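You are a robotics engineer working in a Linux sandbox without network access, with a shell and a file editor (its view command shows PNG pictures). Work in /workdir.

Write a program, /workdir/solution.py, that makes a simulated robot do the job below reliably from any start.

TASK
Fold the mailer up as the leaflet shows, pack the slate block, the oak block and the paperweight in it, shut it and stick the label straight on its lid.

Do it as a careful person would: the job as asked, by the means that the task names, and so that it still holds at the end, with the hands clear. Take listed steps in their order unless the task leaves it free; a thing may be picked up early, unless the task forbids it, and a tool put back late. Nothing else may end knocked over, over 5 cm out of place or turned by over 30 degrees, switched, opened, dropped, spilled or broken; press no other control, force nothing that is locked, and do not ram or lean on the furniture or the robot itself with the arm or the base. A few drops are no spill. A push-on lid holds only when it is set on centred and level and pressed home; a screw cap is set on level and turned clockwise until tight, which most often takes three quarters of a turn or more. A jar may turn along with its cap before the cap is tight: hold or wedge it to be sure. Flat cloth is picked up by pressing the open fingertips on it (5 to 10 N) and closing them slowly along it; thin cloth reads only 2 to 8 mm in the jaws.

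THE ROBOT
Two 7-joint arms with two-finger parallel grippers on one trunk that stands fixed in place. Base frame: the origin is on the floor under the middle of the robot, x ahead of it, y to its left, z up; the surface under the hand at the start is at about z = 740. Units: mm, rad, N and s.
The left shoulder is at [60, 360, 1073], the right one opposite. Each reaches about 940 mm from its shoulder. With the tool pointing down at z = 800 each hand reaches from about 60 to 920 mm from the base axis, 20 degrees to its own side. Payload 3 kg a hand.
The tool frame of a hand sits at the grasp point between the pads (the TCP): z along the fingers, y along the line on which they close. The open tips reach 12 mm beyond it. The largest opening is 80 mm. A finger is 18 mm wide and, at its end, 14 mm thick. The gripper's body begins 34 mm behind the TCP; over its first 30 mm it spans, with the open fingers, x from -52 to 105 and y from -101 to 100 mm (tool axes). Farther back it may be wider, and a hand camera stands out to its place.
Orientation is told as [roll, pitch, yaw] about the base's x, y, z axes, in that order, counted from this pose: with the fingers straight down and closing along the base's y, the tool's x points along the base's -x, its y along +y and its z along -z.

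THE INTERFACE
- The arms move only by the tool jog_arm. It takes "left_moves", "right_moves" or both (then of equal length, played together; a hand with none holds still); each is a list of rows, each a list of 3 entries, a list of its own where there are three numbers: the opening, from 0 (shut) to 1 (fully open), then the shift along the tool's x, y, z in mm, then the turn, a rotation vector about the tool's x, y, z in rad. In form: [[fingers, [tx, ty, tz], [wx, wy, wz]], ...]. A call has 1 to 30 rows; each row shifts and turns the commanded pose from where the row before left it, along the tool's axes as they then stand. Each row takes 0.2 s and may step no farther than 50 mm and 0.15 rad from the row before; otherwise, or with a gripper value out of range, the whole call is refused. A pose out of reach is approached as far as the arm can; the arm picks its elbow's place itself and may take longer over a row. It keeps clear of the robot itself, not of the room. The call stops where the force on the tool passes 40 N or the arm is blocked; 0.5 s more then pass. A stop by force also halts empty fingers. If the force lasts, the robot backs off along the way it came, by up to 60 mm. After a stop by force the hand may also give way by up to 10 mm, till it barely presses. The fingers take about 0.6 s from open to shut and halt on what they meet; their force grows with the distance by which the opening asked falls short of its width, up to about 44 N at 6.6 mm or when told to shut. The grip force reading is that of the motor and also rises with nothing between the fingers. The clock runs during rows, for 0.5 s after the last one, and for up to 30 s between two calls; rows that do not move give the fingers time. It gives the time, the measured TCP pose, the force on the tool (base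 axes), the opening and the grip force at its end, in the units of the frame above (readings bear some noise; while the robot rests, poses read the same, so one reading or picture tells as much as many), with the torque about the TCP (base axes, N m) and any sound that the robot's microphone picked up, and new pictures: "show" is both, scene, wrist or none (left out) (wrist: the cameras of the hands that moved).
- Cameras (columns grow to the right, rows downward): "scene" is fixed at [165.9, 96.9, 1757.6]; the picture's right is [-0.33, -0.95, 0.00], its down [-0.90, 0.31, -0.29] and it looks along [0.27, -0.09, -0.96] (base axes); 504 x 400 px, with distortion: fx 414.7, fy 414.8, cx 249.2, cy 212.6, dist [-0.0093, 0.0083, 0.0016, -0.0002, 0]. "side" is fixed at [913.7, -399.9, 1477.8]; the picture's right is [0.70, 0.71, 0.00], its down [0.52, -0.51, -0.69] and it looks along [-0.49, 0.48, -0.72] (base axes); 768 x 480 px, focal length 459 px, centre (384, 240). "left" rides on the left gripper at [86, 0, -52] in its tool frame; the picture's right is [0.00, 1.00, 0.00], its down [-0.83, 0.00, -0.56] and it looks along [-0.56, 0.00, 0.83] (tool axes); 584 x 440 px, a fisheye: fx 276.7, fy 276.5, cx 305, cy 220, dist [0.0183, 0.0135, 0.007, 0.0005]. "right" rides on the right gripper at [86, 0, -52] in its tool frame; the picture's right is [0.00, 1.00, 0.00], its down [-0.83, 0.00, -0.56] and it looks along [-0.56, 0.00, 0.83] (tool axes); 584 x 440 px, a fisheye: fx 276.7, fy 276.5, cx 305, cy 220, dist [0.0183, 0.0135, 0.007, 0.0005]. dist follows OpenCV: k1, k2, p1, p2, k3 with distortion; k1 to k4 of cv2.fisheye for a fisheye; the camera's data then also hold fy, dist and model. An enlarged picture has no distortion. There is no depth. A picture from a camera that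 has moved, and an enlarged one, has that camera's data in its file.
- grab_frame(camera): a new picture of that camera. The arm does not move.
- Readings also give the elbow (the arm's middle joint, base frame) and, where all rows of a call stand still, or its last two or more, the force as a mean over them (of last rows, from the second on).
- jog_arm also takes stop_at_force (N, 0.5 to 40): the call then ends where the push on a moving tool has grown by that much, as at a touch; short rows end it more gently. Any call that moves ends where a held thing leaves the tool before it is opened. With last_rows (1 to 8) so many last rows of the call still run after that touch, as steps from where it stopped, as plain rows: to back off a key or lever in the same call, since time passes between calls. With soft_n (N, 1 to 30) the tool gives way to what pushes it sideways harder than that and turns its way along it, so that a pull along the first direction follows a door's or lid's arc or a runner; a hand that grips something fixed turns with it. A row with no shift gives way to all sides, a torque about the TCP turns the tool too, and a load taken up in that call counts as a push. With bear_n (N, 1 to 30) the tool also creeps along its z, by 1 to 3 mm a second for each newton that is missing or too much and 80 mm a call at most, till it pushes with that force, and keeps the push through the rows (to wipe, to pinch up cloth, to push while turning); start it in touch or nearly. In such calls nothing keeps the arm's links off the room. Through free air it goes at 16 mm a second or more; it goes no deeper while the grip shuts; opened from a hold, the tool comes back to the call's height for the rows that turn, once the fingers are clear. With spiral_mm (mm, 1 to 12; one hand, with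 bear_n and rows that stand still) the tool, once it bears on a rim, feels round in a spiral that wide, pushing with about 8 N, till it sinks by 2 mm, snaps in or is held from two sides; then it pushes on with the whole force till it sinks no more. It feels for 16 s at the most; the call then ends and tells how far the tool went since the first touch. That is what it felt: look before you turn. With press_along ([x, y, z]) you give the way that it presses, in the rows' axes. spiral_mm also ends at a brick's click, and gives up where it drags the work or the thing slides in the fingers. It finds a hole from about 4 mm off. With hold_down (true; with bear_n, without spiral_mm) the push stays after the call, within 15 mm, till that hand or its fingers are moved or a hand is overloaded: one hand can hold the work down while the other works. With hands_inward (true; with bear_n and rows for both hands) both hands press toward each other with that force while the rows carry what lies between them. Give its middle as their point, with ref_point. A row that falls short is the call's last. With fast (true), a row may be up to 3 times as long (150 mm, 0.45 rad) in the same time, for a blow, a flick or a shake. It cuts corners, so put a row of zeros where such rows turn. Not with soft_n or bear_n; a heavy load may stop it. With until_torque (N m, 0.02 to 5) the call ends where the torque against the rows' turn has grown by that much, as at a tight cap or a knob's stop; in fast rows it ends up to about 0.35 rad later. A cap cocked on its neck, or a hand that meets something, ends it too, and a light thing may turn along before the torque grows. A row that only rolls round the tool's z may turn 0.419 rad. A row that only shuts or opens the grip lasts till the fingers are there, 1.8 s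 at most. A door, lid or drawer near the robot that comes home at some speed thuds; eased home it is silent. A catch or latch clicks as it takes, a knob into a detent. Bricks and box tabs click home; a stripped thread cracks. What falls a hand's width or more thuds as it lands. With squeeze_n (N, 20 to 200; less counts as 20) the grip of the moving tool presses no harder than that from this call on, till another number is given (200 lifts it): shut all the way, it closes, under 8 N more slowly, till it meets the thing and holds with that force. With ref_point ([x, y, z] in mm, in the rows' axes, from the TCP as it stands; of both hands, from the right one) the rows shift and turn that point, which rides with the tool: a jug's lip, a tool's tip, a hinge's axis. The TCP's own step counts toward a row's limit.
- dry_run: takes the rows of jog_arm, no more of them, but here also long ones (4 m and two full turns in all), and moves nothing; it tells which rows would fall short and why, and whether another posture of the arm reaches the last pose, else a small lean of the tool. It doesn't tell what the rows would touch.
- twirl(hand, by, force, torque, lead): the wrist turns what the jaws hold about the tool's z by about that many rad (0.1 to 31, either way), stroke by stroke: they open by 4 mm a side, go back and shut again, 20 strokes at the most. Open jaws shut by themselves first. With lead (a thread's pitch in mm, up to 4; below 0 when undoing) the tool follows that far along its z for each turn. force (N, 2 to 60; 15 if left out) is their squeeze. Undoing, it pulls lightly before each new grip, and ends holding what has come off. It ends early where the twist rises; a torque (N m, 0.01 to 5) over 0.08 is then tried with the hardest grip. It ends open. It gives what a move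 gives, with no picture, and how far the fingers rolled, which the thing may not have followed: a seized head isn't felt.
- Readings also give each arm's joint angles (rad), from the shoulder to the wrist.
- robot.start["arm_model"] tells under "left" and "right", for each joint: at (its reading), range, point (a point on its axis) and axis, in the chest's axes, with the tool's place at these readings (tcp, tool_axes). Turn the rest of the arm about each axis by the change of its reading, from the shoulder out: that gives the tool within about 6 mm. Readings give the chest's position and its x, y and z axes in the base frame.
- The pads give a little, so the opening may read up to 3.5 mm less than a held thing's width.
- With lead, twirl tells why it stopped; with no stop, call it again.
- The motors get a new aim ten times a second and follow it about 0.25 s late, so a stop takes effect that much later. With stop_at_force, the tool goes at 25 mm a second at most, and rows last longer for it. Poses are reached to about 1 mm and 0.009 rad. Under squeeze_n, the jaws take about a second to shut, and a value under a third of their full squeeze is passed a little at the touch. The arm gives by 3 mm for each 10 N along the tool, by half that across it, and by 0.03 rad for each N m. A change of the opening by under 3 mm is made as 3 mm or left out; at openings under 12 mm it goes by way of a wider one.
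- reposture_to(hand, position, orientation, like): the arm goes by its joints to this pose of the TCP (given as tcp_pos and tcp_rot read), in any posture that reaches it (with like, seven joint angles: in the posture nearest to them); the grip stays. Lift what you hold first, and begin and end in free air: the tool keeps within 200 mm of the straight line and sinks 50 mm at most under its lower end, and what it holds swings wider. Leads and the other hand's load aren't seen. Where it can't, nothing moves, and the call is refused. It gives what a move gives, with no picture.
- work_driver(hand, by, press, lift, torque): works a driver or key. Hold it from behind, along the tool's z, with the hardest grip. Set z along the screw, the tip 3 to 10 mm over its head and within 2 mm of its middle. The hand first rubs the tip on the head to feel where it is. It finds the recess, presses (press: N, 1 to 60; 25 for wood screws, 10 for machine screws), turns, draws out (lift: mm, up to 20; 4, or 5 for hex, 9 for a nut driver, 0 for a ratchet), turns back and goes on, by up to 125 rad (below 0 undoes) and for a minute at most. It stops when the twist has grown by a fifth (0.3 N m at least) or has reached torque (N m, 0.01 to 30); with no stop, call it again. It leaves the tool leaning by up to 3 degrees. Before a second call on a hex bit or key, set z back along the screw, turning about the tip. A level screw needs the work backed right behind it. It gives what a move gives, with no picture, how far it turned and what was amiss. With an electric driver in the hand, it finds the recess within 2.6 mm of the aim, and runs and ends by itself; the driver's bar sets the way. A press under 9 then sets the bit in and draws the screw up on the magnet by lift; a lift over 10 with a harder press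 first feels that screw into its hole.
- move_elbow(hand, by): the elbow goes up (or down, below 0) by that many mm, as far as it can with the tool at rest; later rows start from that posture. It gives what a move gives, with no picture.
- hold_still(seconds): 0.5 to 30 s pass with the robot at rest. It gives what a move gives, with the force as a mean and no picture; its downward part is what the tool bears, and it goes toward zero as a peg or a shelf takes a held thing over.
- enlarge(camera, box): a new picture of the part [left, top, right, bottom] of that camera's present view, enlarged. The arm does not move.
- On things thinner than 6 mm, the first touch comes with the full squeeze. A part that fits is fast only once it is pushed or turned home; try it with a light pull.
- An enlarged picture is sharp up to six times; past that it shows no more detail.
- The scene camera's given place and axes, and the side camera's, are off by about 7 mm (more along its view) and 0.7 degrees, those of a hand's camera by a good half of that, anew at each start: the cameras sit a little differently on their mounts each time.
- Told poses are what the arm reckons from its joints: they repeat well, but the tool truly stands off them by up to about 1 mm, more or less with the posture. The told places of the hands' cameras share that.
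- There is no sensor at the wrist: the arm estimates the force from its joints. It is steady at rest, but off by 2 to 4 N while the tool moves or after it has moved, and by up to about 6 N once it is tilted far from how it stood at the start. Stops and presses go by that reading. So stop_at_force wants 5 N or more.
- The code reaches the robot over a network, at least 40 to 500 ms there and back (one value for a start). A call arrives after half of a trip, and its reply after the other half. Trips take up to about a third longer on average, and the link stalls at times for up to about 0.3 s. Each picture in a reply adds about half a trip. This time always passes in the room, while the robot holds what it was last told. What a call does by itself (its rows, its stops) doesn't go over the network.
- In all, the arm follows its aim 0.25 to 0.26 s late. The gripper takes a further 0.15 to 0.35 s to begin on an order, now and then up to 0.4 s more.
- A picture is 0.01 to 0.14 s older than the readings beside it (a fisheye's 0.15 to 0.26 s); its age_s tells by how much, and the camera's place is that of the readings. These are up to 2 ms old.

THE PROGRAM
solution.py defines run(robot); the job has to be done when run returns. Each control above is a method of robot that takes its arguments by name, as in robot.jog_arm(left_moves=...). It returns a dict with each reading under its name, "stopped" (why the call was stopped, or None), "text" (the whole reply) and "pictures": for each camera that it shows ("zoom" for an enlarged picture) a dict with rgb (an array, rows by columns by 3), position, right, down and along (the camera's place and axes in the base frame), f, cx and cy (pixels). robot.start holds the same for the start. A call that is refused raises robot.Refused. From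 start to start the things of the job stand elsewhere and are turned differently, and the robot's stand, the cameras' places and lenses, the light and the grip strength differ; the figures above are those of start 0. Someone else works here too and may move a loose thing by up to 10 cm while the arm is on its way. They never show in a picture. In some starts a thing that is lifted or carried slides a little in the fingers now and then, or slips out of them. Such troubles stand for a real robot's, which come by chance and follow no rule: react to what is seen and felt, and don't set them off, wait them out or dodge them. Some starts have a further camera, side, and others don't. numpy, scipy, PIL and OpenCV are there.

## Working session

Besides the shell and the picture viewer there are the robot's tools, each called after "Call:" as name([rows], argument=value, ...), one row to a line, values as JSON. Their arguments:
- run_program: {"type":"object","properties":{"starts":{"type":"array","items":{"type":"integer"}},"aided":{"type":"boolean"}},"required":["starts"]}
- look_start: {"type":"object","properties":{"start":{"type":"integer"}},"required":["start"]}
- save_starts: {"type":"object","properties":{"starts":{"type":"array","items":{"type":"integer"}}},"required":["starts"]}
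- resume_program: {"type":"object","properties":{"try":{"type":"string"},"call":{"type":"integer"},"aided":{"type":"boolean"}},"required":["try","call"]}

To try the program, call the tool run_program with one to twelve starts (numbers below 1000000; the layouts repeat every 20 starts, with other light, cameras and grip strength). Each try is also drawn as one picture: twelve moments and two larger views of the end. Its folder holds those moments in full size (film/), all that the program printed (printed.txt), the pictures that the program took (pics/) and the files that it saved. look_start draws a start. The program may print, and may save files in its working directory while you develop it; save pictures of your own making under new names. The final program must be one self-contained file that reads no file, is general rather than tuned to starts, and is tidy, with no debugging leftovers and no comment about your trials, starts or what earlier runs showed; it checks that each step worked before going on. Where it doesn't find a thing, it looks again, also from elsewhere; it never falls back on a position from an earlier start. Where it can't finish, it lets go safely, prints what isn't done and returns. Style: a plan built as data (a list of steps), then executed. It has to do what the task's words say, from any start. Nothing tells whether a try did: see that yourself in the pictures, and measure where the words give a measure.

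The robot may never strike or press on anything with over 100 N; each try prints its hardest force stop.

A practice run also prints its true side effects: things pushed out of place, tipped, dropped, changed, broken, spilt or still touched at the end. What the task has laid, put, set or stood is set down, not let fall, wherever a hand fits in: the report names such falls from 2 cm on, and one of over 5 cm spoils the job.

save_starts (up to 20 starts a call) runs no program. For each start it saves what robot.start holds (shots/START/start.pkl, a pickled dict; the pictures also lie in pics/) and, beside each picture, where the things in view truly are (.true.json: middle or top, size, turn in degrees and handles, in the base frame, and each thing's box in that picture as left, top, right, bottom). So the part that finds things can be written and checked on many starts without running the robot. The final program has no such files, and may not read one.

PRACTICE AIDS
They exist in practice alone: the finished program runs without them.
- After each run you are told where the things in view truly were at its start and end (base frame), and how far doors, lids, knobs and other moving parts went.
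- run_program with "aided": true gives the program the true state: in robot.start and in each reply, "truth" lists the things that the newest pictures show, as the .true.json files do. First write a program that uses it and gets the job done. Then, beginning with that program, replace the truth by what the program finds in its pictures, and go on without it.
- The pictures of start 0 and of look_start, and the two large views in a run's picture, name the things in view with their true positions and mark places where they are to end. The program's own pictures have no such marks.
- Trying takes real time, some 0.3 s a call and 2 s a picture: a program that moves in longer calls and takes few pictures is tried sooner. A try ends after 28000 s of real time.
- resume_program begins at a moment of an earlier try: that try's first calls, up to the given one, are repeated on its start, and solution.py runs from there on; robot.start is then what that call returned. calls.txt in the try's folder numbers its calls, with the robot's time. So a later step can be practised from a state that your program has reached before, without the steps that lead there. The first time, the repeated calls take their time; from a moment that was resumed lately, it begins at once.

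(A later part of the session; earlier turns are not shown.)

```bash
cd /workdir && cat src/40_folds.py
```

```text
# ================================================================ plans for folding
# Each is written for the working hand at the mailer's +x end; the other end is its mirror image.

LOW, HIGH = 150., 300.          # heights for crossing over the flat blank and over the upright lid


def grip(hand, pose, least=.8, most=6.):
    """Shuts the jaws and makes sure that something of the right thickness is in them."""
    def check(job):
        if not least <= job.arms.width(hand) <= most:
            raise Setback(f'the {hand} jaws shut to {job.arms.width(hand):.0f} mm')
    return [move(hand, opened(pose, 0), 10, squeeze_n=200), Call(check)]


def bear_down(hand, pose, force, forward=0.):
    return [Touch(hand, pose), Press(hand, vec(0, -forward, -force))]


def let_up(hand, pose):
    return move(hand, shifted(pose, z=14), 4)


# ---------------------------------------------------------------- the front wall

def floor_hold(x, turn):
    return tip_at(vec(x, 28, BOARD), -Z, attitude(turn - 90, 33, turn + 90), FULL)


def loosen_front(angles, holder, worker, turn, force=14.):
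    """Lifts the front wall's edge off the table by the friction of a pad's corner, till the crease gives."""
    R = attitude(-65)
    corner = R @ vec(np.sign(R[1, 0]) * 8.6, finger_towards(R, -Y) * FULL / 2, 12)

    def edge(wall, overlap, z=.4):
        return on_panel('front', {'front': wall}, 78, FRONT_EDGE + overlap) - corner + z * Z, R, FULL

    def bear_on_edge(job):
        before = job.push(worker)
        job.move({worker: [edge(0, 6)]}, 1.5)
        job.offset[worker] += np.clip((force - (job.push(worker) - before) @ Y) / 1.3, -1, 10) * Y

    hold, on_floor = floor_hold(30, turn), tip_at(vec(40, -25, BOARD), -Z, R, FULL)
    return [Reach(worker, shifted(on_floor, z=7), LOW), Touch(worker, on_floor),
            move(worker, [shifted(on_floor, z=30), edge(0, -10, 30), edge(0, -10, 3)], 25),
            Reach(holder, shifted(hold, z=7), LOW), *bear_down(holder, hold, 24, 5),
            move(worker, [edge(0, -8), edge(0, -3)], 3), Call(bear_on_edge), move(worker, edge(0, 6), 1.5),
            move(worker, [edge(wall, 6) for wall in (8, 12, 20, 24, 28, 32, 36, 40)], 3),
            move(worker, [edge(30, 4), edge(20, 2), edge(14, -3), edge(14, -20), edge(14, -20, 30)], 4),
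            let_up(holder, hold)]


def raise_front(angles, holder, worker, turn, skew):
    """Gets a fingertip under the loosened wall and folds it far enough over that it springs back upright."""
    def behind(wall, overlap=None):
        R = attitude(skew * np.interp(wall, [90, 141], [25, 12]) - 90, 8, -90)
        frame = panel_frame('front', {'front': wall})[0]
        edge = on_panel('front', {'front': wall}, 80 if skew > 0 else np.interp(wall, [40, 100], [35, 72]), FRONT_EDGE)
        overlap = np.interp(wall, [30, 70, 90], [6, 4, 1.5]) if overlap is None else overlap
        depth, push, finger = np.interp(wall, [8, 14, 40, 80], [5, 8, 8, 12]), frame[:, 2], finger_towards(R, -X)
        if R[:, 2] @ push >= 0:
            return tip_at(edge + depth * frame[:, 1] + overlap * push, push, R, FULL, finger)
        across = unit(np.cross(R[:, 2], np.cross(-frame[:, 1], push)))
        return tip_at(edge + depth * R[:, 2] + overlap * across, across, R, FULL, finger)

    hold = floor_hold(-40, turn)
    return [Reach(holder, shifted(hold, z=7), LOW), Reach(worker, shifted(behind(8, -10), z=6), LOW),
            *bear_down(holder, hold, 20), move(worker, [behind(8, -10), behind(8)], 3),
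            move(worker, [behind(wall) for wall in (14, 22, 30)], 4), move(worker, [behind(wall) for wall in (40, 50, 60)], 6),
            move(worker, [behind(wall) for wall in range(70, 131, 10)], 10), move(worker, behind(143), 4), Wait(8),
            move(worker, [behind(wall) for wall in range(125, 64, -15)]
                 + [shifted(behind(65), y=-10), shifted(behind(65), y=-10, z=60)], 14),
            let_up(holder, hold)]


def front_pinch(angles, x=-52, lean=25, depth=18):
    """The jaws astride the front wall, clear of the work at the +x end."""
    return (on_panel('front', angles, x, FRONT_EDGE + depth, BOARD / 2),
            rot(X, 90 - angles['front']) @ attitude(180, lean, 180), 50)


def take_front(hand, pinch, height):
    before = shifted(pinch, y=-15)
    return [Reach(hand, backed(before, 50), height), move(hand, [before, pinch], 15), *grip(hand, pinch)]


def leave_front(hand, pinch):
    before = shifted(pinch, y=-15)
    return [move(hand, pinch, 10), move(hand, [before, backed(before, 55)], 20)]


def tilted(pinch, angle, lift):
    """The pinch that tips the whole mailer up about the foot of its front wall."""
    foot, turn = vec(0, -51.5, BOARD / 2), rot(X, angle)
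    return foot + turn @ (pinch[0] - foot) + lift * Z, turn @ pinch[1], 0


def tip_up(hand, pinch, *tilts):
    return [PutBack(hand, [move(hand, opened(pinch, 0), 10, turn=.07)]),
            move(hand, [tilted(pinch, *tilt) for tilt in tilts], 15, turn=.1)]


def slide(world, side, holder, way):
    """Draws the mailer over the table by its front wall, through these places."""
    pinch = front_pinch(world.angles)
    path = [BASE.local_pose(place.seen_from(side).pose(shifted(opened(pinch, 0), z=2))) for place in way]
    return [Within(world.mailer.seen_from(side)), *take_front(holder, pinch, HIGH if world.angles['back'] > 20 else LOW),
            Within(BASE), move(holder, path, 15, turn=.07),
            Within(way[-1].seen_from(side)), move(holder, opened(pinch, 0), 4), *leave_front(holder, pinch)]


# ---------------------------------------------------------------- the back wall

def raise_back(angles, holder, worker):
    """Tips the blank up to get a finger under the tuck, then swings the back wall over by that long lever."""
    def lever(wall, bend=1., out=0):
        R = attitude(-90, np.interp(wall, [15, 60, 120], [56, 50, 40]), 0)
        chain, finger = {'back': wall, 'lid': 10 * bend, 'tuck': 2 * bend}, finger_towards(R, X)
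        edge = on_panel('tuck', chain, 77.5 + out - np.interp(wall, [60, 110], [0, 6]), np.interp(wall, [30, 70, 120], [245, 258, 250]))
        corners = list(product((-8.7, 8.7), (0, finger * 14), (0, 22)))
        return edge - support(R, corners, panel_normal('tuck', chain)) - R @ vec(0, finger * FULL / 2, -10), R, FULL

    pinch = front_pinch(angles, -30, 0, 20)
    on_floor = tip_at(vec(-45, 0, BOARD), -Z, attitude(-90, 14, 90), 50)
    on_flap = tip_at(vec(-175, 0, BOARD), -Z, attitude(180, 20, 180), 66)
    return [*take_front(holder, pinch, LOW), *tip_up(holder, pinch, (5, 30), (42, 40)),
            Reach(worker, lever(13, 0, 55), 170), move(worker, lever(13, 0), 15),
            move(holder, [tilted(pinch, 25, 25), tilted(pinch, 0, 0)], 15, turn=.1), *leave_front(holder, pinch),
            Reach(holder, shifted(on_floor, z=25), 130), move(holder, shifted(on_floor, z=7), 6), *bear_down(holder, on_floor, 16),
            move(worker, [lever(wall) for wall in (10, 16, 25, 35, 45, 55, 66)], 18),
            move(worker, [lever(50, .6), lever(38, .3), lever(28, .1)], 25), let_up(holder, on_floor),
            Reach(holder, shifted(on_flap, z=7), 130), *bear_down(holder, on_flap, 18),
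            move(worker, [lever(wall, min(1, (wall - 20) / 40)) for wall in range(40, 131, 10)], 18),
            move(worker, lever(139), 8), Wait(8),
            move(worker, [lever(wall, (wall - 75) / 60) for wall in range(130, 70, -10)] + [lever(70, 0), lever(70, 0, 70)], 25),
            let_up(holder, on_flap)]


# ---------------------------------------------------------------- the side walls

def fold_ears(angles, holder, worker):
    """Hooks each ear part of the way in, then folds both over so that they spring back square."""
    def between(x, y, opening, turn=0):
        R = attitude(180 + turn, 54, turn)
        return vec(x, y, 18) - 12 * R[:, 2], R, opening

    def hook(end, ear, radius, opening=0, turn=0):
        R, cos, sin = between(0, 0, 0, turn)[1], np.cos(np.radians(ear)), np.sin(np.radians(ear))
        point = vec(90 + radius * cos + 1.5 * sin, end * (52 - radius * sin + 1.5 * cos), 18)
        return tip_at(point, vec(-sin, -end * cos, 0), R, opening, finger_towards(R, end * Y) if opening else 0)

    def back(ear, radius):
        return hook(1, ear, radius, np.interp(ear, [0, 30, 50, 70], [66, 52, 36, 30]), np.interp(ear, [30, 90], [0, 22]))

    def front(ear, radius):
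        return hook(-1, ear, radius)

    pinch = front_pinch(angles)
    return [*take_front(holder, pinch, HIGH), Reach(worker, shifted(between(163, 27, 72), z=10), HIGH),
            move(worker, between(118, 27, 72), 15),
            move(worker, [back(*at) for at in ((0, 26), (30, 28), (50, 32), (70, 35), (92, 34))], 8),
            move(worker, [back(65, 37), back(40, 38), shifted(back(35, 38), x=40)], 15),
            move(worker, [shifted(front(0, 26), 45, -20), shifted(front(0, 26), y=-20)], 25),
            move(worker, [front(*at) for at in ((0, 26), (30, 28), (50, 30), (70, 32), (90, 30))], 8),
            move(worker, [front(65, 32), front(38, 34), shifted(front(35, 34), x=35)], 15),
            move(worker, between(150, 2, 70), 20),
            *[move(worker, between(x, 0, opening), 8)
              for x, opening in ((118, 70), (112, 50), (100, 30), (85, 20), (72, 20), (72, 40), (69, 56))],
            Wait(8), move(worker, between(72, 0, 20), 10), move(worker, [between(135, 0, 20), shifted(between(175, 0, 20), z=60)], 15),
            *leave_front(holder, pinch)]


def side_angles(outer, rolled):
    rim = min(.55 * rolled, 90)
    return {('outer', 1): outer, ('rim', 1): rim, ('inner', 1): rolled - rim}


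def raise_side(angles, holder, worker):
    """Lifts the mailer to get a pad under the side flap's end, and creases the outer wall upward."""
    def under(outer, bend=1., out=0):
        R, flap = attitude(-90, np.interp(outer, [30, 80], [40, 22]), 0), side_angles(outer, 14 * bend)
        edge = on_panel(('inner', 1), flap, FLAP_EDGE, -20) + out * X
        return (edge - support(R, [(0, 0, 0), (0, 0, 18)], panel_normal(('inner', 1), flap))
                - R @ vec(0, finger_towards(R, X) * FULL / 2, -6), R, FULL)

    pinch = front_pinch(angles)
    return [*take_front(holder, pinch, HIGH), *tip_up(holder, pinch, (20, 40)),
            Reach(worker, under(10, 0, 40), HIGH), move(worker, under(10, 0), 15), move(holder, opened(pinch, 0), 10, turn=.07),
            move(worker, [under(12, .5)] + [under(outer) for outer in (18, 30, 45, 60, 80)], 12),
            move(worker, [under(60, .6), under(40, 0), under(30, 0), under(30, 0, 35), shifted(under(30, 0, 35), z=50)], 20),
            *leave_front(holder, pinch)]


def roll_side(angles, holder, worker):
    """Rolls the inner wall over the ears and presses its tab home. Until one side is locked the back wall
    leans outward, so the holding hand then keeps it upright by the tuck."""
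    def rolling(outer, rolled):
        R, flap = attitude(-90, np.interp(rolled, [0, 90, 135], [20, 12, 0]), 0), side_angles(outer, rolled)
        push, finger = panel_normal(('inner', 1), flap), finger_towards(R, -X)
        if rolled < 20:
            return (on_panel(('inner', 1), flap, FLAP_EDGE, -22) - support(R, [(0, 0, 0), (0, -finger * 5.5, 22)], push)
                    - R @ vec(0, finger * 45.5, -10), R, 52)
        return tip_at(on_panel(('inner', 1), flap, 167.1 + np.interp(rolled, [20, 90, 135], [43, 47, 56]), -22), push, R, 52, finger)

    def cupping(outer, lean, opening):
        """For a flap that is half rolled: one pad stands it up while the other finger comes over it."""
        R = attitude(-90, lean, 0)
        top = on_panel(('outer', 1), side_angles(outer, 0), 149, -22)
        return top - R @ vec(0, finger_towards(R, X) * opening / 2, 12), R, opening

    def astride(opening, x, z=41):
        return vec(x, -22, z), attitude(-90), opening

    def press_home(job):
        """The squeeze lays the wall flat, with its tab over the slot, and the palm pushes it in as the jaws part.
        A tab that digs into the floor on the way comes free when they ease off."""
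        def squeeze(z):
            job.move({worker: [astride(0, 90, z)] * 4}, 5, {'squeeze_n': 200})
            return job.arms.width(worker) < 11

        def part(z, lower):
            job.move({worker: [astride(12, 90, between) for between in np.linspace(z, lower, 7)[1:]]}, 2)

        def bear(opening, z, force):
            while z > 18 and (tare - job.push(worker))[2] < (12 if 'click' in job.arms.heard else force):
                z -= 1.5
                job.move({worker: [astride(opening, 90, z)]}, 1, {'squeeze_n': 20})
            return z

        job.arms.heard, tare, pressed = '', job.push(worker), 0
        for _ in range(6):
            if squeeze(39):
                part(39, 33)
                if 'click' not in job.arms.heard and squeeze(33):
                    z, pressed = bear(0, 33, 25), pressed + 1
                    part(z, z - .6)
                    bear(12, z - .6, 28)
                    job.wait(4)
                job.move({worker: [astride(12, 90)]}, 3)
            if 'click' in job.arms.heard or pressed > 1 and rolled > 150:
                job.world = job.world.with_latched(job.frame.side)
                return
            job.move({worker: [astride(job.arms.width(worker) + 5, 88)] * 3}, 5)
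        raise Setback('the tab of the inner wall did not click home')

    def by_tuck(wall, opening=0, forward=0):
        return on_panel('tuck', {'back': wall}, -45, TUCK_EDGE - 20, BOARD / 2), rot(X, wall - 90 + forward) @ attitude(180), opening

    if angles['outer', -1] < 75:
        pinch, upright = by_tuck(angles['back'], 70, min(14, 90 - angles['back'])), shifted(by_tuck(88.5), z=-1)
        hold = [Reach(holder, backed(pinch, 40), HIGH), move(holder, pinch, 15), *grip(holder, pinch),
                move(holder, [by_tuck(wall) for wall in np.linspace(angles['back'], 82, 3)[1:]] + [upright], 10)]
        let_go = [move(holder, opened(upright, 40), 10), move(holder, backed(opened(upright, 40), 50), 20)]
    else:
        hold, let_go = take_front(holder, front_pinch(angles), HIGH), leave_front(holder, front_pinch(angles))
    outer, rolled = angles['outer', 1], angles['rim', 1] + angles['inner', 1]
    if rolled > 150:
        roll = [Reach(worker, astride(52, 69.5, 100), HIGH)]
    elif rolled > 65:
        roll = [Reach(worker, shifted(cupping(outer - 12, 40, FULL), 60, 0, 50), HIGH), move(worker, cupping(outer - 12, 40, FULL), 12),
                move(worker, [cupping(wall, 40, FULL) for wall in np.linspace(outer, 90, 4)], 6),
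                move(worker, [cupping(90, lean, opening) for lean, opening in ((40, 66), (40, 52), (25, 52), (10, 52))], 8),
                move(worker, rolling(90, 128), 8)]
    else:
        roll = [Reach(worker, shifted(rolling(38, 0), x=20), HIGH),
                move(worker, [rolling(*at) for at in ((38, 0), (50, 6), (70, 12), (90, 15), (90, 30), (90, 50))], 10),
                move(worker, [rolling(90, part) for part in (70, 90, 110, 128)], 8)]
    return [*hold, *roll, move(worker, [astride(opening, 95.5 - opening / 2) for opening in (52, 52, 42, 42, 32, 32, 22, 22)], 5),
            Call(press_home), move(worker, [astride(24, 90)] * 2, 3), move(worker, astride(24, 90, 106), 15), *let_go]


# ---------------------------------------------------------------- the lid
# Nothing latches the lid: the spring of its wings and its tuck holds it, so these are creased no further than need be.

def lid_angles(lid, tuck=0, wing=0):
    return {'back': 90, 'lid': lid, 'tuck': tuck, ('wing', 1): wing}


def tuck_pinch(lid, tuck, opening=0, ahead=0):
    """The jaws astride the tuck's edge at the -x end, where turning it is mostly a roll of the wrist."""
    return (on_panel('tuck', lid_angles(lid, tuck), -58, LID_EDGE + 44, BOARD / 2),
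            rot(X, lid + tuck + ahead) @ attitude(0, 70, 180), opening)


def take_tuck(hand, angles):
    pinch = tuck_pinch(angles['lid'], angles['tuck'], 60)
    return [Reach(hand, backed(pinch, 55), HIGH), move(hand, pinch, 15), *grip(hand, pinch)]


def leave_tuck(hand, lid, tuck):
    pinch = tuck_pinch(lid, tuck, 60)
    return [move(hand, opened(pinch, 0), 12, turn=.1), move(hand, pinch, 10), move(hand, backed(pinch, 70), 20)]


def crease_tuck(angles, holder, worker):
    """Here the holding hand is at the +x end."""
    pinch = mirrored(front_pinch(angles))
    return [*take_front(holder, pinch, HIGH), *take_tuck(worker, angles),
            move(worker, [tuck_pinch(lid, tuck, ahead=3) for lid, tuck in ((-3, 12), (-6, 25), (-9, 45), (-11, 65), (-12, 86))], 12, turn=.1),
            Wait(6), *leave_tuck(worker, -2, 52), *leave_front(holder, pinch)]


def crease_lid(angles, worker):
    return [*take_tuck(worker, angles),
            move(worker, [tuck_pinch(lid, tuck) for lid, tuck in ((20, 28), (35, 22), (50, 20), (62, 20))], 12, turn=.1),
            Wait(8), move(worker, tuck_pinch(48, 30), 12, turn=.1), *leave_tuck(worker, 36, 42)]


def on_wing(wing, lid):
    R, bent = rot(X, .7 * lid) @ attitude(-90, 32, 0), lid_angles(lid, wing=wing)
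    return tip_at(on_panel(('wing', 1), bent, 127, 177), panel_normal(('wing', 1), bent), R, FULL, finger_towards(R, -X))


def crease_wing(angles, holder, worker):
    lid = 14
    return [*take_tuck(holder, angles), move(holder, tuck_pinch(lid, 22), 12, turn=.1),
            Reach(worker, shifted(on_wing(-15, lid), 30, 0, 60), HIGH), move(worker, on_wing(-15, lid), 20),
            move(worker, [on_wing(wing, lid) for wing in (0, 20, 40, 60, 80, 92)], 8),
            move(worker, [on_wing(60, lid), on_wing(35, lid), shifted(on_wing(35, lid), 30, 0, 80)], 12),
            *leave_tuck(holder, 28, 42)]


def put_wings_in(angles, holder, worker):
    """Both hands press the wings square and draw the lid down till the side walls have them."""
    def both(poses, speed):
        return Move({worker: poses, holder: [mirrored(pose) for pose in poses]}, speed, {'turn': .06})

    start = shifted(on_wing(25, angles['lid']), 20, 0, 50)
    return [Reach(worker, start, HIGH), Reach(holder, mirrored(start), HIGH), both([on_wing(25, angles['lid'])], 15),
            both([on_wing(*at) for at in ((55, 24), (75, 20), (95, 20), (95, 30), (95, 40), (70, 40))], 6),
            both([shifted(on_wing(70, 40), 25), shifted(on_wing(70, 40), 70, 0, 90)], 15)]


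def shut_lid(angles, holder, worker):
    """Rolls the tuck down with one finger and shuts the lid with the other."""
    def on_tuck(lid, tuck, radius, back=0, opening=None):
        R, bent = rot(X, -back) @ attitude(0), lid_angles(lid, tuck)
        point = on_panel('tuck', bent, 22, LID_EDGE + radius)
        if opening is None:
            hinge, corner = on_panel('lid', bent, 0, 118.3), on_panel('lid', bent, 0, LID_EDGE)
            opening = np.interp(point[2], [hinge[2], corner[2]], [hinge[1], corner[1]]) - point[1]
        return point - R @ vec(0, finger_towards(R, -Y) * opening / 2, 12), R, opening

    def on_lid(lid, spare):
        point = on_panel('lid', lid_angles(lid), 22, LID_EDGE - 48)
        opening = point[1] - on_panel('lid', lid_angles(lid), 0, LID_EDGE, BOARD / 2)[1] + BOARD / 2 + spare
        return point + vec(0, -opening / 2, 12), attitude(0), opening

    start = on_tuck(angles['lid'], min(angles['tuck'] - 8, 60), 46, 15, 78)
    rolling = ((40, 55, 46, 10, 78), (42, 70, 46, 5, 78), (44, 85, 46, 0, 78), (46, 100, 46, 0, 78), (48, 113, 44), (55, 113, 36), (62, 112, 28))
    closing = ((66, 8), (72, 12), (80, 14), (86, 16), (90, 16))
    R = attitude(180, 22, 180)
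    rim = vec(-96.5, 7, 69.5) - 12 * R[:, 2], R, 56
    return [Reach(holder, backed(rim, 30), HIGH), move(holder, shifted(rim, z=6), 8), *bear_down(holder, rim, 14),
            Reach(worker, shifted(start, z=30), HIGH), move(worker, start, 10),
            *[move(worker, [on_tuck(*at)] * 2, 5) for at in rolling], *[move(worker, [on_lid(*at)] * 2, 4) for at in closing],
            move(worker, shifted(on_lid(90, 16), z=-6), 2), Wait(10), move(worker, shifted(on_lid(90, 16), z=6), 3),
            move(worker, shifted(on_lid(90, 16), z=60), 15), move(holder, backed(rim, 14), 4), move(holder, backed(rim, 50), 15)]
```

```bash
cd /workdir && cat aid.sh tmp/aided.py tmp/dev3.py tmp/rec.py tmp/vt.py tmp/lg.sh
```

```text
#!/bin/bash
cd /workdir; cat $(ls src/[1-6]*.py | grep -v vision) tmp/dev3.py tmp/model.py tmp/aided.py "$@" > solution.py
LAY = [(357.0, 135.0, -65.0), (612.0, 166.0, 177.0), (471.0, 0.0, -68.0), (644.0, 215.0, -35.0), (358.0, 77.0, -74.0), (543.0, 164.0, -99.0), (562.0, 141.0, -55.0), (611.0, 207.0, -100.0), (555.0, 78.0, -90.0), (356.0, 194.0, -97.0), (387.0, 94.0, -128.0), (350.0, 243.0, -115.0), (484.0, 141.0, -129.0), (459.0, 174.0, 150.0), (364.0, 50.0, -78.0), (375.0, 118.0, -120.0), (525.0, 28.0, -2.0), (535.0, 118.0, -71.0), (523.0, 149.0, -88.0), (381.0, 53.0, -71.0)]
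EDGE = [250,350,350,350,250,350,350,450,350,200,250,200,350,300,250,250,300,300,400,250]
BENCH = {5: -305, 13: -305, 14: -305, 18: -305, 9: -255, 3: -255, 11: -255}
LEAF = [[786.0, 90.0, -87.0], [886.0, 110.0, -90.0], [926.0, 60.0, -90.0], [934.0, 110.0, -93.0], [802.0, -40.0, -72.0], [862.0, 70.0, -81.0], [902.0, 40.0, -90.0], [1018.0, 220.0, -102.0], [934.0, 0.0, -78.0], [696.0, 120.0, -96.0], [842.0, 50.0, -69.0], [816.0, 100.0, -96.0], [886.0, -10.0, -84.0], [812.0, 70.0, -87.0], [826.0, 50.0, -90.0], [790.0, 145.0, -96.0], [836.0, 0.0, -93.0], [900.0, 0.0, -75.0], [944.0, 130.0, -108.0], [762.0, 100.0, -84.0]]
def place_of(t): return Place(*t['centre'][:2], t['yaw'])
class Eyes:
    """aided stand-in: takes the pictures, but believes the truth"""
    def __init__(self, arms, linkages): self.arms, self.records = arms, []
    def shoot(self, tag, cameras, **more):
        pics = {}
        for c in cameras:
            self.arms.call('grab_frame', camera=c); p = dict(self.arms.last['pictures'][c]); p.pop('rgb', None); p['call'] = CALLS[0]; pics[c] = p
        self.records.append(dict(tag=tag, pics=pics, joints=self.arms.joints(), widths={h: self.arms.width(h) for h in HANDS}, things=dict(THINGS), seen=dict(SEEN), **more)); pickle.dump(self.records, open('looks.pkl', 'wb'))
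    def survey(self, job):
        self.cameras = ['scene', 'left', 'right']
        self.shoot('start', self.cameras)
        m = place_of(THINGS['mailer']); n = int(np.argmin([m.distance(Place(*l)) + abs(wrapped(m.yaw - l[2])) for l in LAY]))
        job.world = World(m, dict.fromkeys(PANELS, 0.), {}, Place(2000, 0, 0), EDGE[n], BENCH.get(n, -355), Place(*LEAF[n], lean=27))
        for roll in (-75, 75):
            job.go_to({h: lookout(h, m, roll) for h in HANDS}); self.shoot('roll', HANDS)
        job.go_to({h: lookout(h, m) for h in HANDS}); self.shoot('survey', self.cameras)
        return replace(job.world, mailer=place_of(THINGS['mailer']), blocks={b: place_of(THINGS[b]) for b in BLOCKS}, feeder=place_of(THINGS['label']))
    def look(self, job, before, hoped, expected):
        SEEN.update((expected or before).angles)
        self.shoot('look', self.cameras, before=before.angles, hoped=hoped.angles, ok=bool(expected))
        m = place_of(THINGS['mailer']); w = expected or before
        blocks = {b: place_of(THINGS[b]) for b in BLOCKS if (abs(m.local(place_of(THINGS[b]).origin)[:2]) > (90, 50)).any()}
        return replace(w, mailer=m, angles=dict(SEEN), blocks=blocks)
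    def block_under(self, hand, name, place):
        self.shoot('glance', [hand], name=name); p = place_of(THINGS[name]); return Place(p.x, p.y, place.yaw + place.turn_to(p, 180))
def glance_at_label(job, hand): job.eyes.shoot('label', [hand])
def check_label(job, hand): job.eyes.shoot('held', ['scene', 'left', 'right'], hand=hand, pose=job.arms.pose(hand))
Job.glance_at_label, Job.check_label = glance_at_label, check_label

# ---------------------------------------------------------------- development harness (logging)
np.set_printoptions(precision=1, suppress=True, linewidth=200)
import time, pickle
def things(r):
    t = r.get('truth') or []
    if isinstance(t, dict): t = t['things']
    return {x['name']: x for x in t}
SHORT = {'left':'l','right':'r','front':'F','back':'B','wall':'','ear':'e','outer':'O','inner':'I','top':'T','lid':'L','wing':'w','tuck':'K','flap':'','mailer':''}
KEY = {'F': 'front', 'B': 'back', 'L': 'lid', 'K': 'tuck'}
for c, s in (('r', 1), ('l', -1)):
    KEY.update({c + 'Fe': ('front ear', s), c + 'Be': ('back ear', s), c + 'O': ('outer', s), c + 'T': ('rim', s), c + 'I': ('inner', s), c + 'Lw': ('wing', s)})
YEK = {v: k for k, v in KEY.items()}
def short(r): return {''.join(SHORT.get(w, w) for w in n.split()): x['now'] for n, x in things(r).items() if 'now' in x and n.startswith('mailer')}
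def brief(a): return ' '.join(f'{YEK[k]}={v:.0f}' for k, v in a.items() if k in YEK and abs(v) > 2.5 and not (abs(v - 90) < 4 and isinstance(k, tuple) and k[0] != 'wing' and a.get(('inner', k[1]), 0) > 80 and k[0] != 'inner'))
def pl(p): return f'({p.x:.0f},{p.y:.0f},{wrapped(p.yaw):.0f})' if p else None
LOG = open('log.txt', 'w')
def log(*a): print(*a, file=LOG, flush=True)
LOUD = [False]
def say(*a):
    log(*a)
    if LOUD[0]: print(*a)
_call = Arms.call
CALLS, LINK, SEEN, THINGS, STEP = [0], {}, {}, {}, ['']
def call(self, name, **kw):
    before = self.joints(); poses = {h: self.pose(h) for h in HANDS}; CALLS[0] += 1
    _call(self, name, **kw); SEEN.update({KEY[k]: v for k, v in short(self.last).items()}); THINGS.update(things(self.last))
    for h in HANDS:
        q = np.array(kw['like']) if kw.get('hand') == h and 'like' in kw else None
        if kw.get(h + '_moves') and not self.last['stopped']:
            (p, R), q = poses[h], before[h]
            for o, d, w in kw[h + '_moves']:
                p = p + R @ d; R = R @ Rotation.from_rotvec(w).as_matrix(); q = LINK[h].follow(q[None], p, R)[0][0]
        if q is not None and abs(q - self.joints()[h]).max() > .3:
            log(f"   DEVIATES {self.last['t']} {name} {h} from {before[h].round(2).tolist()} model {q.round(2).tolist()} real {self.joints()[h].round(2).tolist()}")
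    notes = [l for l in self.last['text'].split('\n') if not l.startswith(('t:', 'left_', 'right_', 'chest', 'stopped in', 'left joints', 'right joints', 'truth', 'picture', 'stops so far')) and l.strip()]
    m = things(self.last).get('mailer', {})
    log(f"  {CALLS[0]} {STEP[0]} {name[:4]} t={self.last['t']:.0f} [{brief({KEY[k]: v for k, v in short(self.last).items()})}] m{np.round(m.get('centre', [0])).astype(int).tolist()},{m.get('yaw')},{m.get('tilt')} "
        + ' '.join(f"{h[0]}{np.round(self.push(h)).astype(int).tolist()}w{self.width(h):.0f}" + (f"@{place_of(THINGS['mailer']).local(self.pose(h)[0]).round(1).tolist()}" if kw.get(h + '_moves') else '') for h in HANDS).replace(', ', ',') + (' NOTE ' + ' / '.join(notes)[:200] if notes else ''))
Arms.call = call
def execute(self, steps, postures=None):
    self.put_backs = {}
    for index, step in enumerate(steps):
        self.posture = postures.get(index) if postures else None; STEP[0] = f'{index}{type(step).__name__[0]}'
        try: getattr(self, type(step).__name__.lower())(*step)
        except Setback as e:
            say(f'   SETBACK call {CALLS[0]} step {STEP[0]}: {str(e)[:150]}'); raise
Job.execute = execute
_rehearse, _next = Planner.rehearse, Planner.next_plan
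WAYS = {}
def rehearse(self, world, task, way, at_least):
    plan = _rehearse(self, world, task, way, at_least); WAYS[id(plan.steps)] = ','.join(str(v)[:1] if isinstance(v, str) else str(v) for v in way.values()); WAYS['n'] = WAYS.get('n', 0) + 1; return plan
def next_plan(self, world, stage):
    t = time.process_time(); WAYS.clear(); plan = _next(self, world, stage)
    if plan:
        to = pl(plan.outcome.mailer) if plan.name.startswith('slide') else [pl(p) for n, p in plan.outcome.blocks.items() if n in plan.name] if 'aside' in plan.name else ''
        say(f"{CALLS[0]} t={self.arms.last['t']:.0f} {pl(world.mailer)} [{brief(world.angles)}] > {plan.name} {to} {WAYS[id(plan.steps)]} m={plan.margin:.0f} ({WAYS['n']}r {time.process_time() - t:.0f}s)")
        if plan.margin < 18:
            class J: arms, linkages = self.arms, self.linkages
            for line in explain(J, plan.steps, plan.postures, world.fixtures(), cKDTree(world.mailer.points(mailer_points(world.angles)))): log('      ', line)
            log('       hands vs boxes', [round(float(clearance(plan.reach, [b]))) for b in world.fixtures()])
    return plan
Planner.rehearse, Planner.next_plan = rehearse, next_plan
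_init = Job.__init__
def init(self, robot):
    if 'arm_model' not in robot.start: robot.start['arm_model'] = pickle.loads(MODEL)
    _init(self, robot); LINK.update(self.linkages); THINGS.update(things(robot.start)); SEEN.update({KEY[k]: v for k, v in short(robot.start).items()})
Job.__init__ = init
"""recorded looks of a run"""
import pickle, glob, json, cv2, numpy as np
def looks(run):
    L = pickle.load(open(f'/workdir/runs/{run}/looks.pkl', 'rb'))
    files = {c: [f for f in sorted(glob.glob(f'/workdir/runs/{run}/pics/*_{c}.png'), key=lambda f: int(f.split('/')[-1].split('_')[0])) if '/000_' not in f] for c in ('scene', 'left', 'right', 'side')}
    for l in L:
        for c, p in l['pics'].items():
            p['file'] = files[c].pop(0) if files[c] else None
    return L
def picture(p):
    q = dict(p); q['rgb'] = cv2.imread(p['file'])[..., ::-1].copy(); return q
"""vision test bench"""
import sys, glob, time, os; sys.path.insert(0,'/workdir'); sys.path.insert(0,'/workdir/tmp'); import vis0, rec
exec(''.join(open(f).read() for f in sorted(glob.glob('/workdir/src/[1-6]*.py')))); exec(open('/workdir/tmp/layouts.py').read()); exec(open('/workdir/tmp/model.py').read())
import pickle; cv2.setNumThreads(1)
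np.set_printoptions(precision=1, suppress=True, linewidth=220)
src=open('/workdir/tmp/dev3.py').read(); exec(src[src.index('SHORT ='):src.index('LOG = open')])
S0=vis0.load(0); LINKS={h:Linkage(S0,h) for h in HANDS}
def mkviews(l,errors,cams=CAMERAS):
    balls={h:LINKS[h].balls(l['joints'][h][None])[0] for h in HANDS}
    return [View(c,rec.picture(p),np.vstack([balls[h] for h in HANDS if h!=c]),l['widths'].get(c,80),errors[c]) for c,p in l['pics'].items() if c in cams and p['file']]
def tplace(l,n): t=l['things'][n]; return Place(*t['centre'][:2],t['yaw'])
def overlay(v,items,scale=1):
    im=cv2.resize(np.uint8(np.clip(v.rgb*(.6+.4*v.free[...,None])*1.2,0,255)),None,fx=scale,fy=scale,interpolation=cv2.INTER_CUBIC)
    for sh,st in items:
        m,px,f=sh.draw(v,sh.points(st))
        for fc in sh.faces:
            if f[fc[0]]: cv2.polylines(im,[np.int32(8*((px[fc]+.5)*scale-.5))],True,(255,60,60),1,cv2.LINE_AA,3)
    return im
def crop(v,items,centre,mm,size=300):
    sc=size/(mm/v.pixel_size(centre)); im=overlay(v,items,sc); c=(v.project(centre)+.5)*sc
    return cv2.getRectSubPix(im,(size,size),tuple(map(float,c)))
def montage(tiles,cols,name='a'):
    h=max(t.shape[0] for t in tiles); w=max(t.shape[1] for t in tiles); T=[cv2.copyMakeBorder(t,0,h-t.shape[0],0,w-t.shape[1],0) for t in tiles]
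    while len(T)%cols: T.append(T[0]*0)
    cv2.imwrite(f'/workdir/tmp/{name}.png',np.vstack([np.hstack(T[i:i+cols]) for i in range(0,len(T),cols)])[...,::-1])
RUNS=[r.split('/')[-2] for r in sorted(glob.glob('/workdir/runs/*/looks.pkl')) if r.split('/')[-2][:3] in ('072','080','084')]
#!/bin/bash
# lg.sh run [from to [width]]
f=$(ls -d /workdir/runs/$1*/log.txt | head -1)
if [ -z "$2" ]; then grep -E ' > |SETBACK|DEVI|^END|^STOPPED' $f | sed 's/stopped in row//; s/the force on the tool passed its limit/FORCE/; s/(the readings.*//' | cut -c1-170
else awk -v a=$2 -v b=$3 '$1+0>=a && $1+0<=b && /^  [0-9]/' $f | sed 's/ jog_//; s/the force on the tool passed its limit/FORCE/; s/(the readings.*//' | cut -c1-${4:-170}; fi
```

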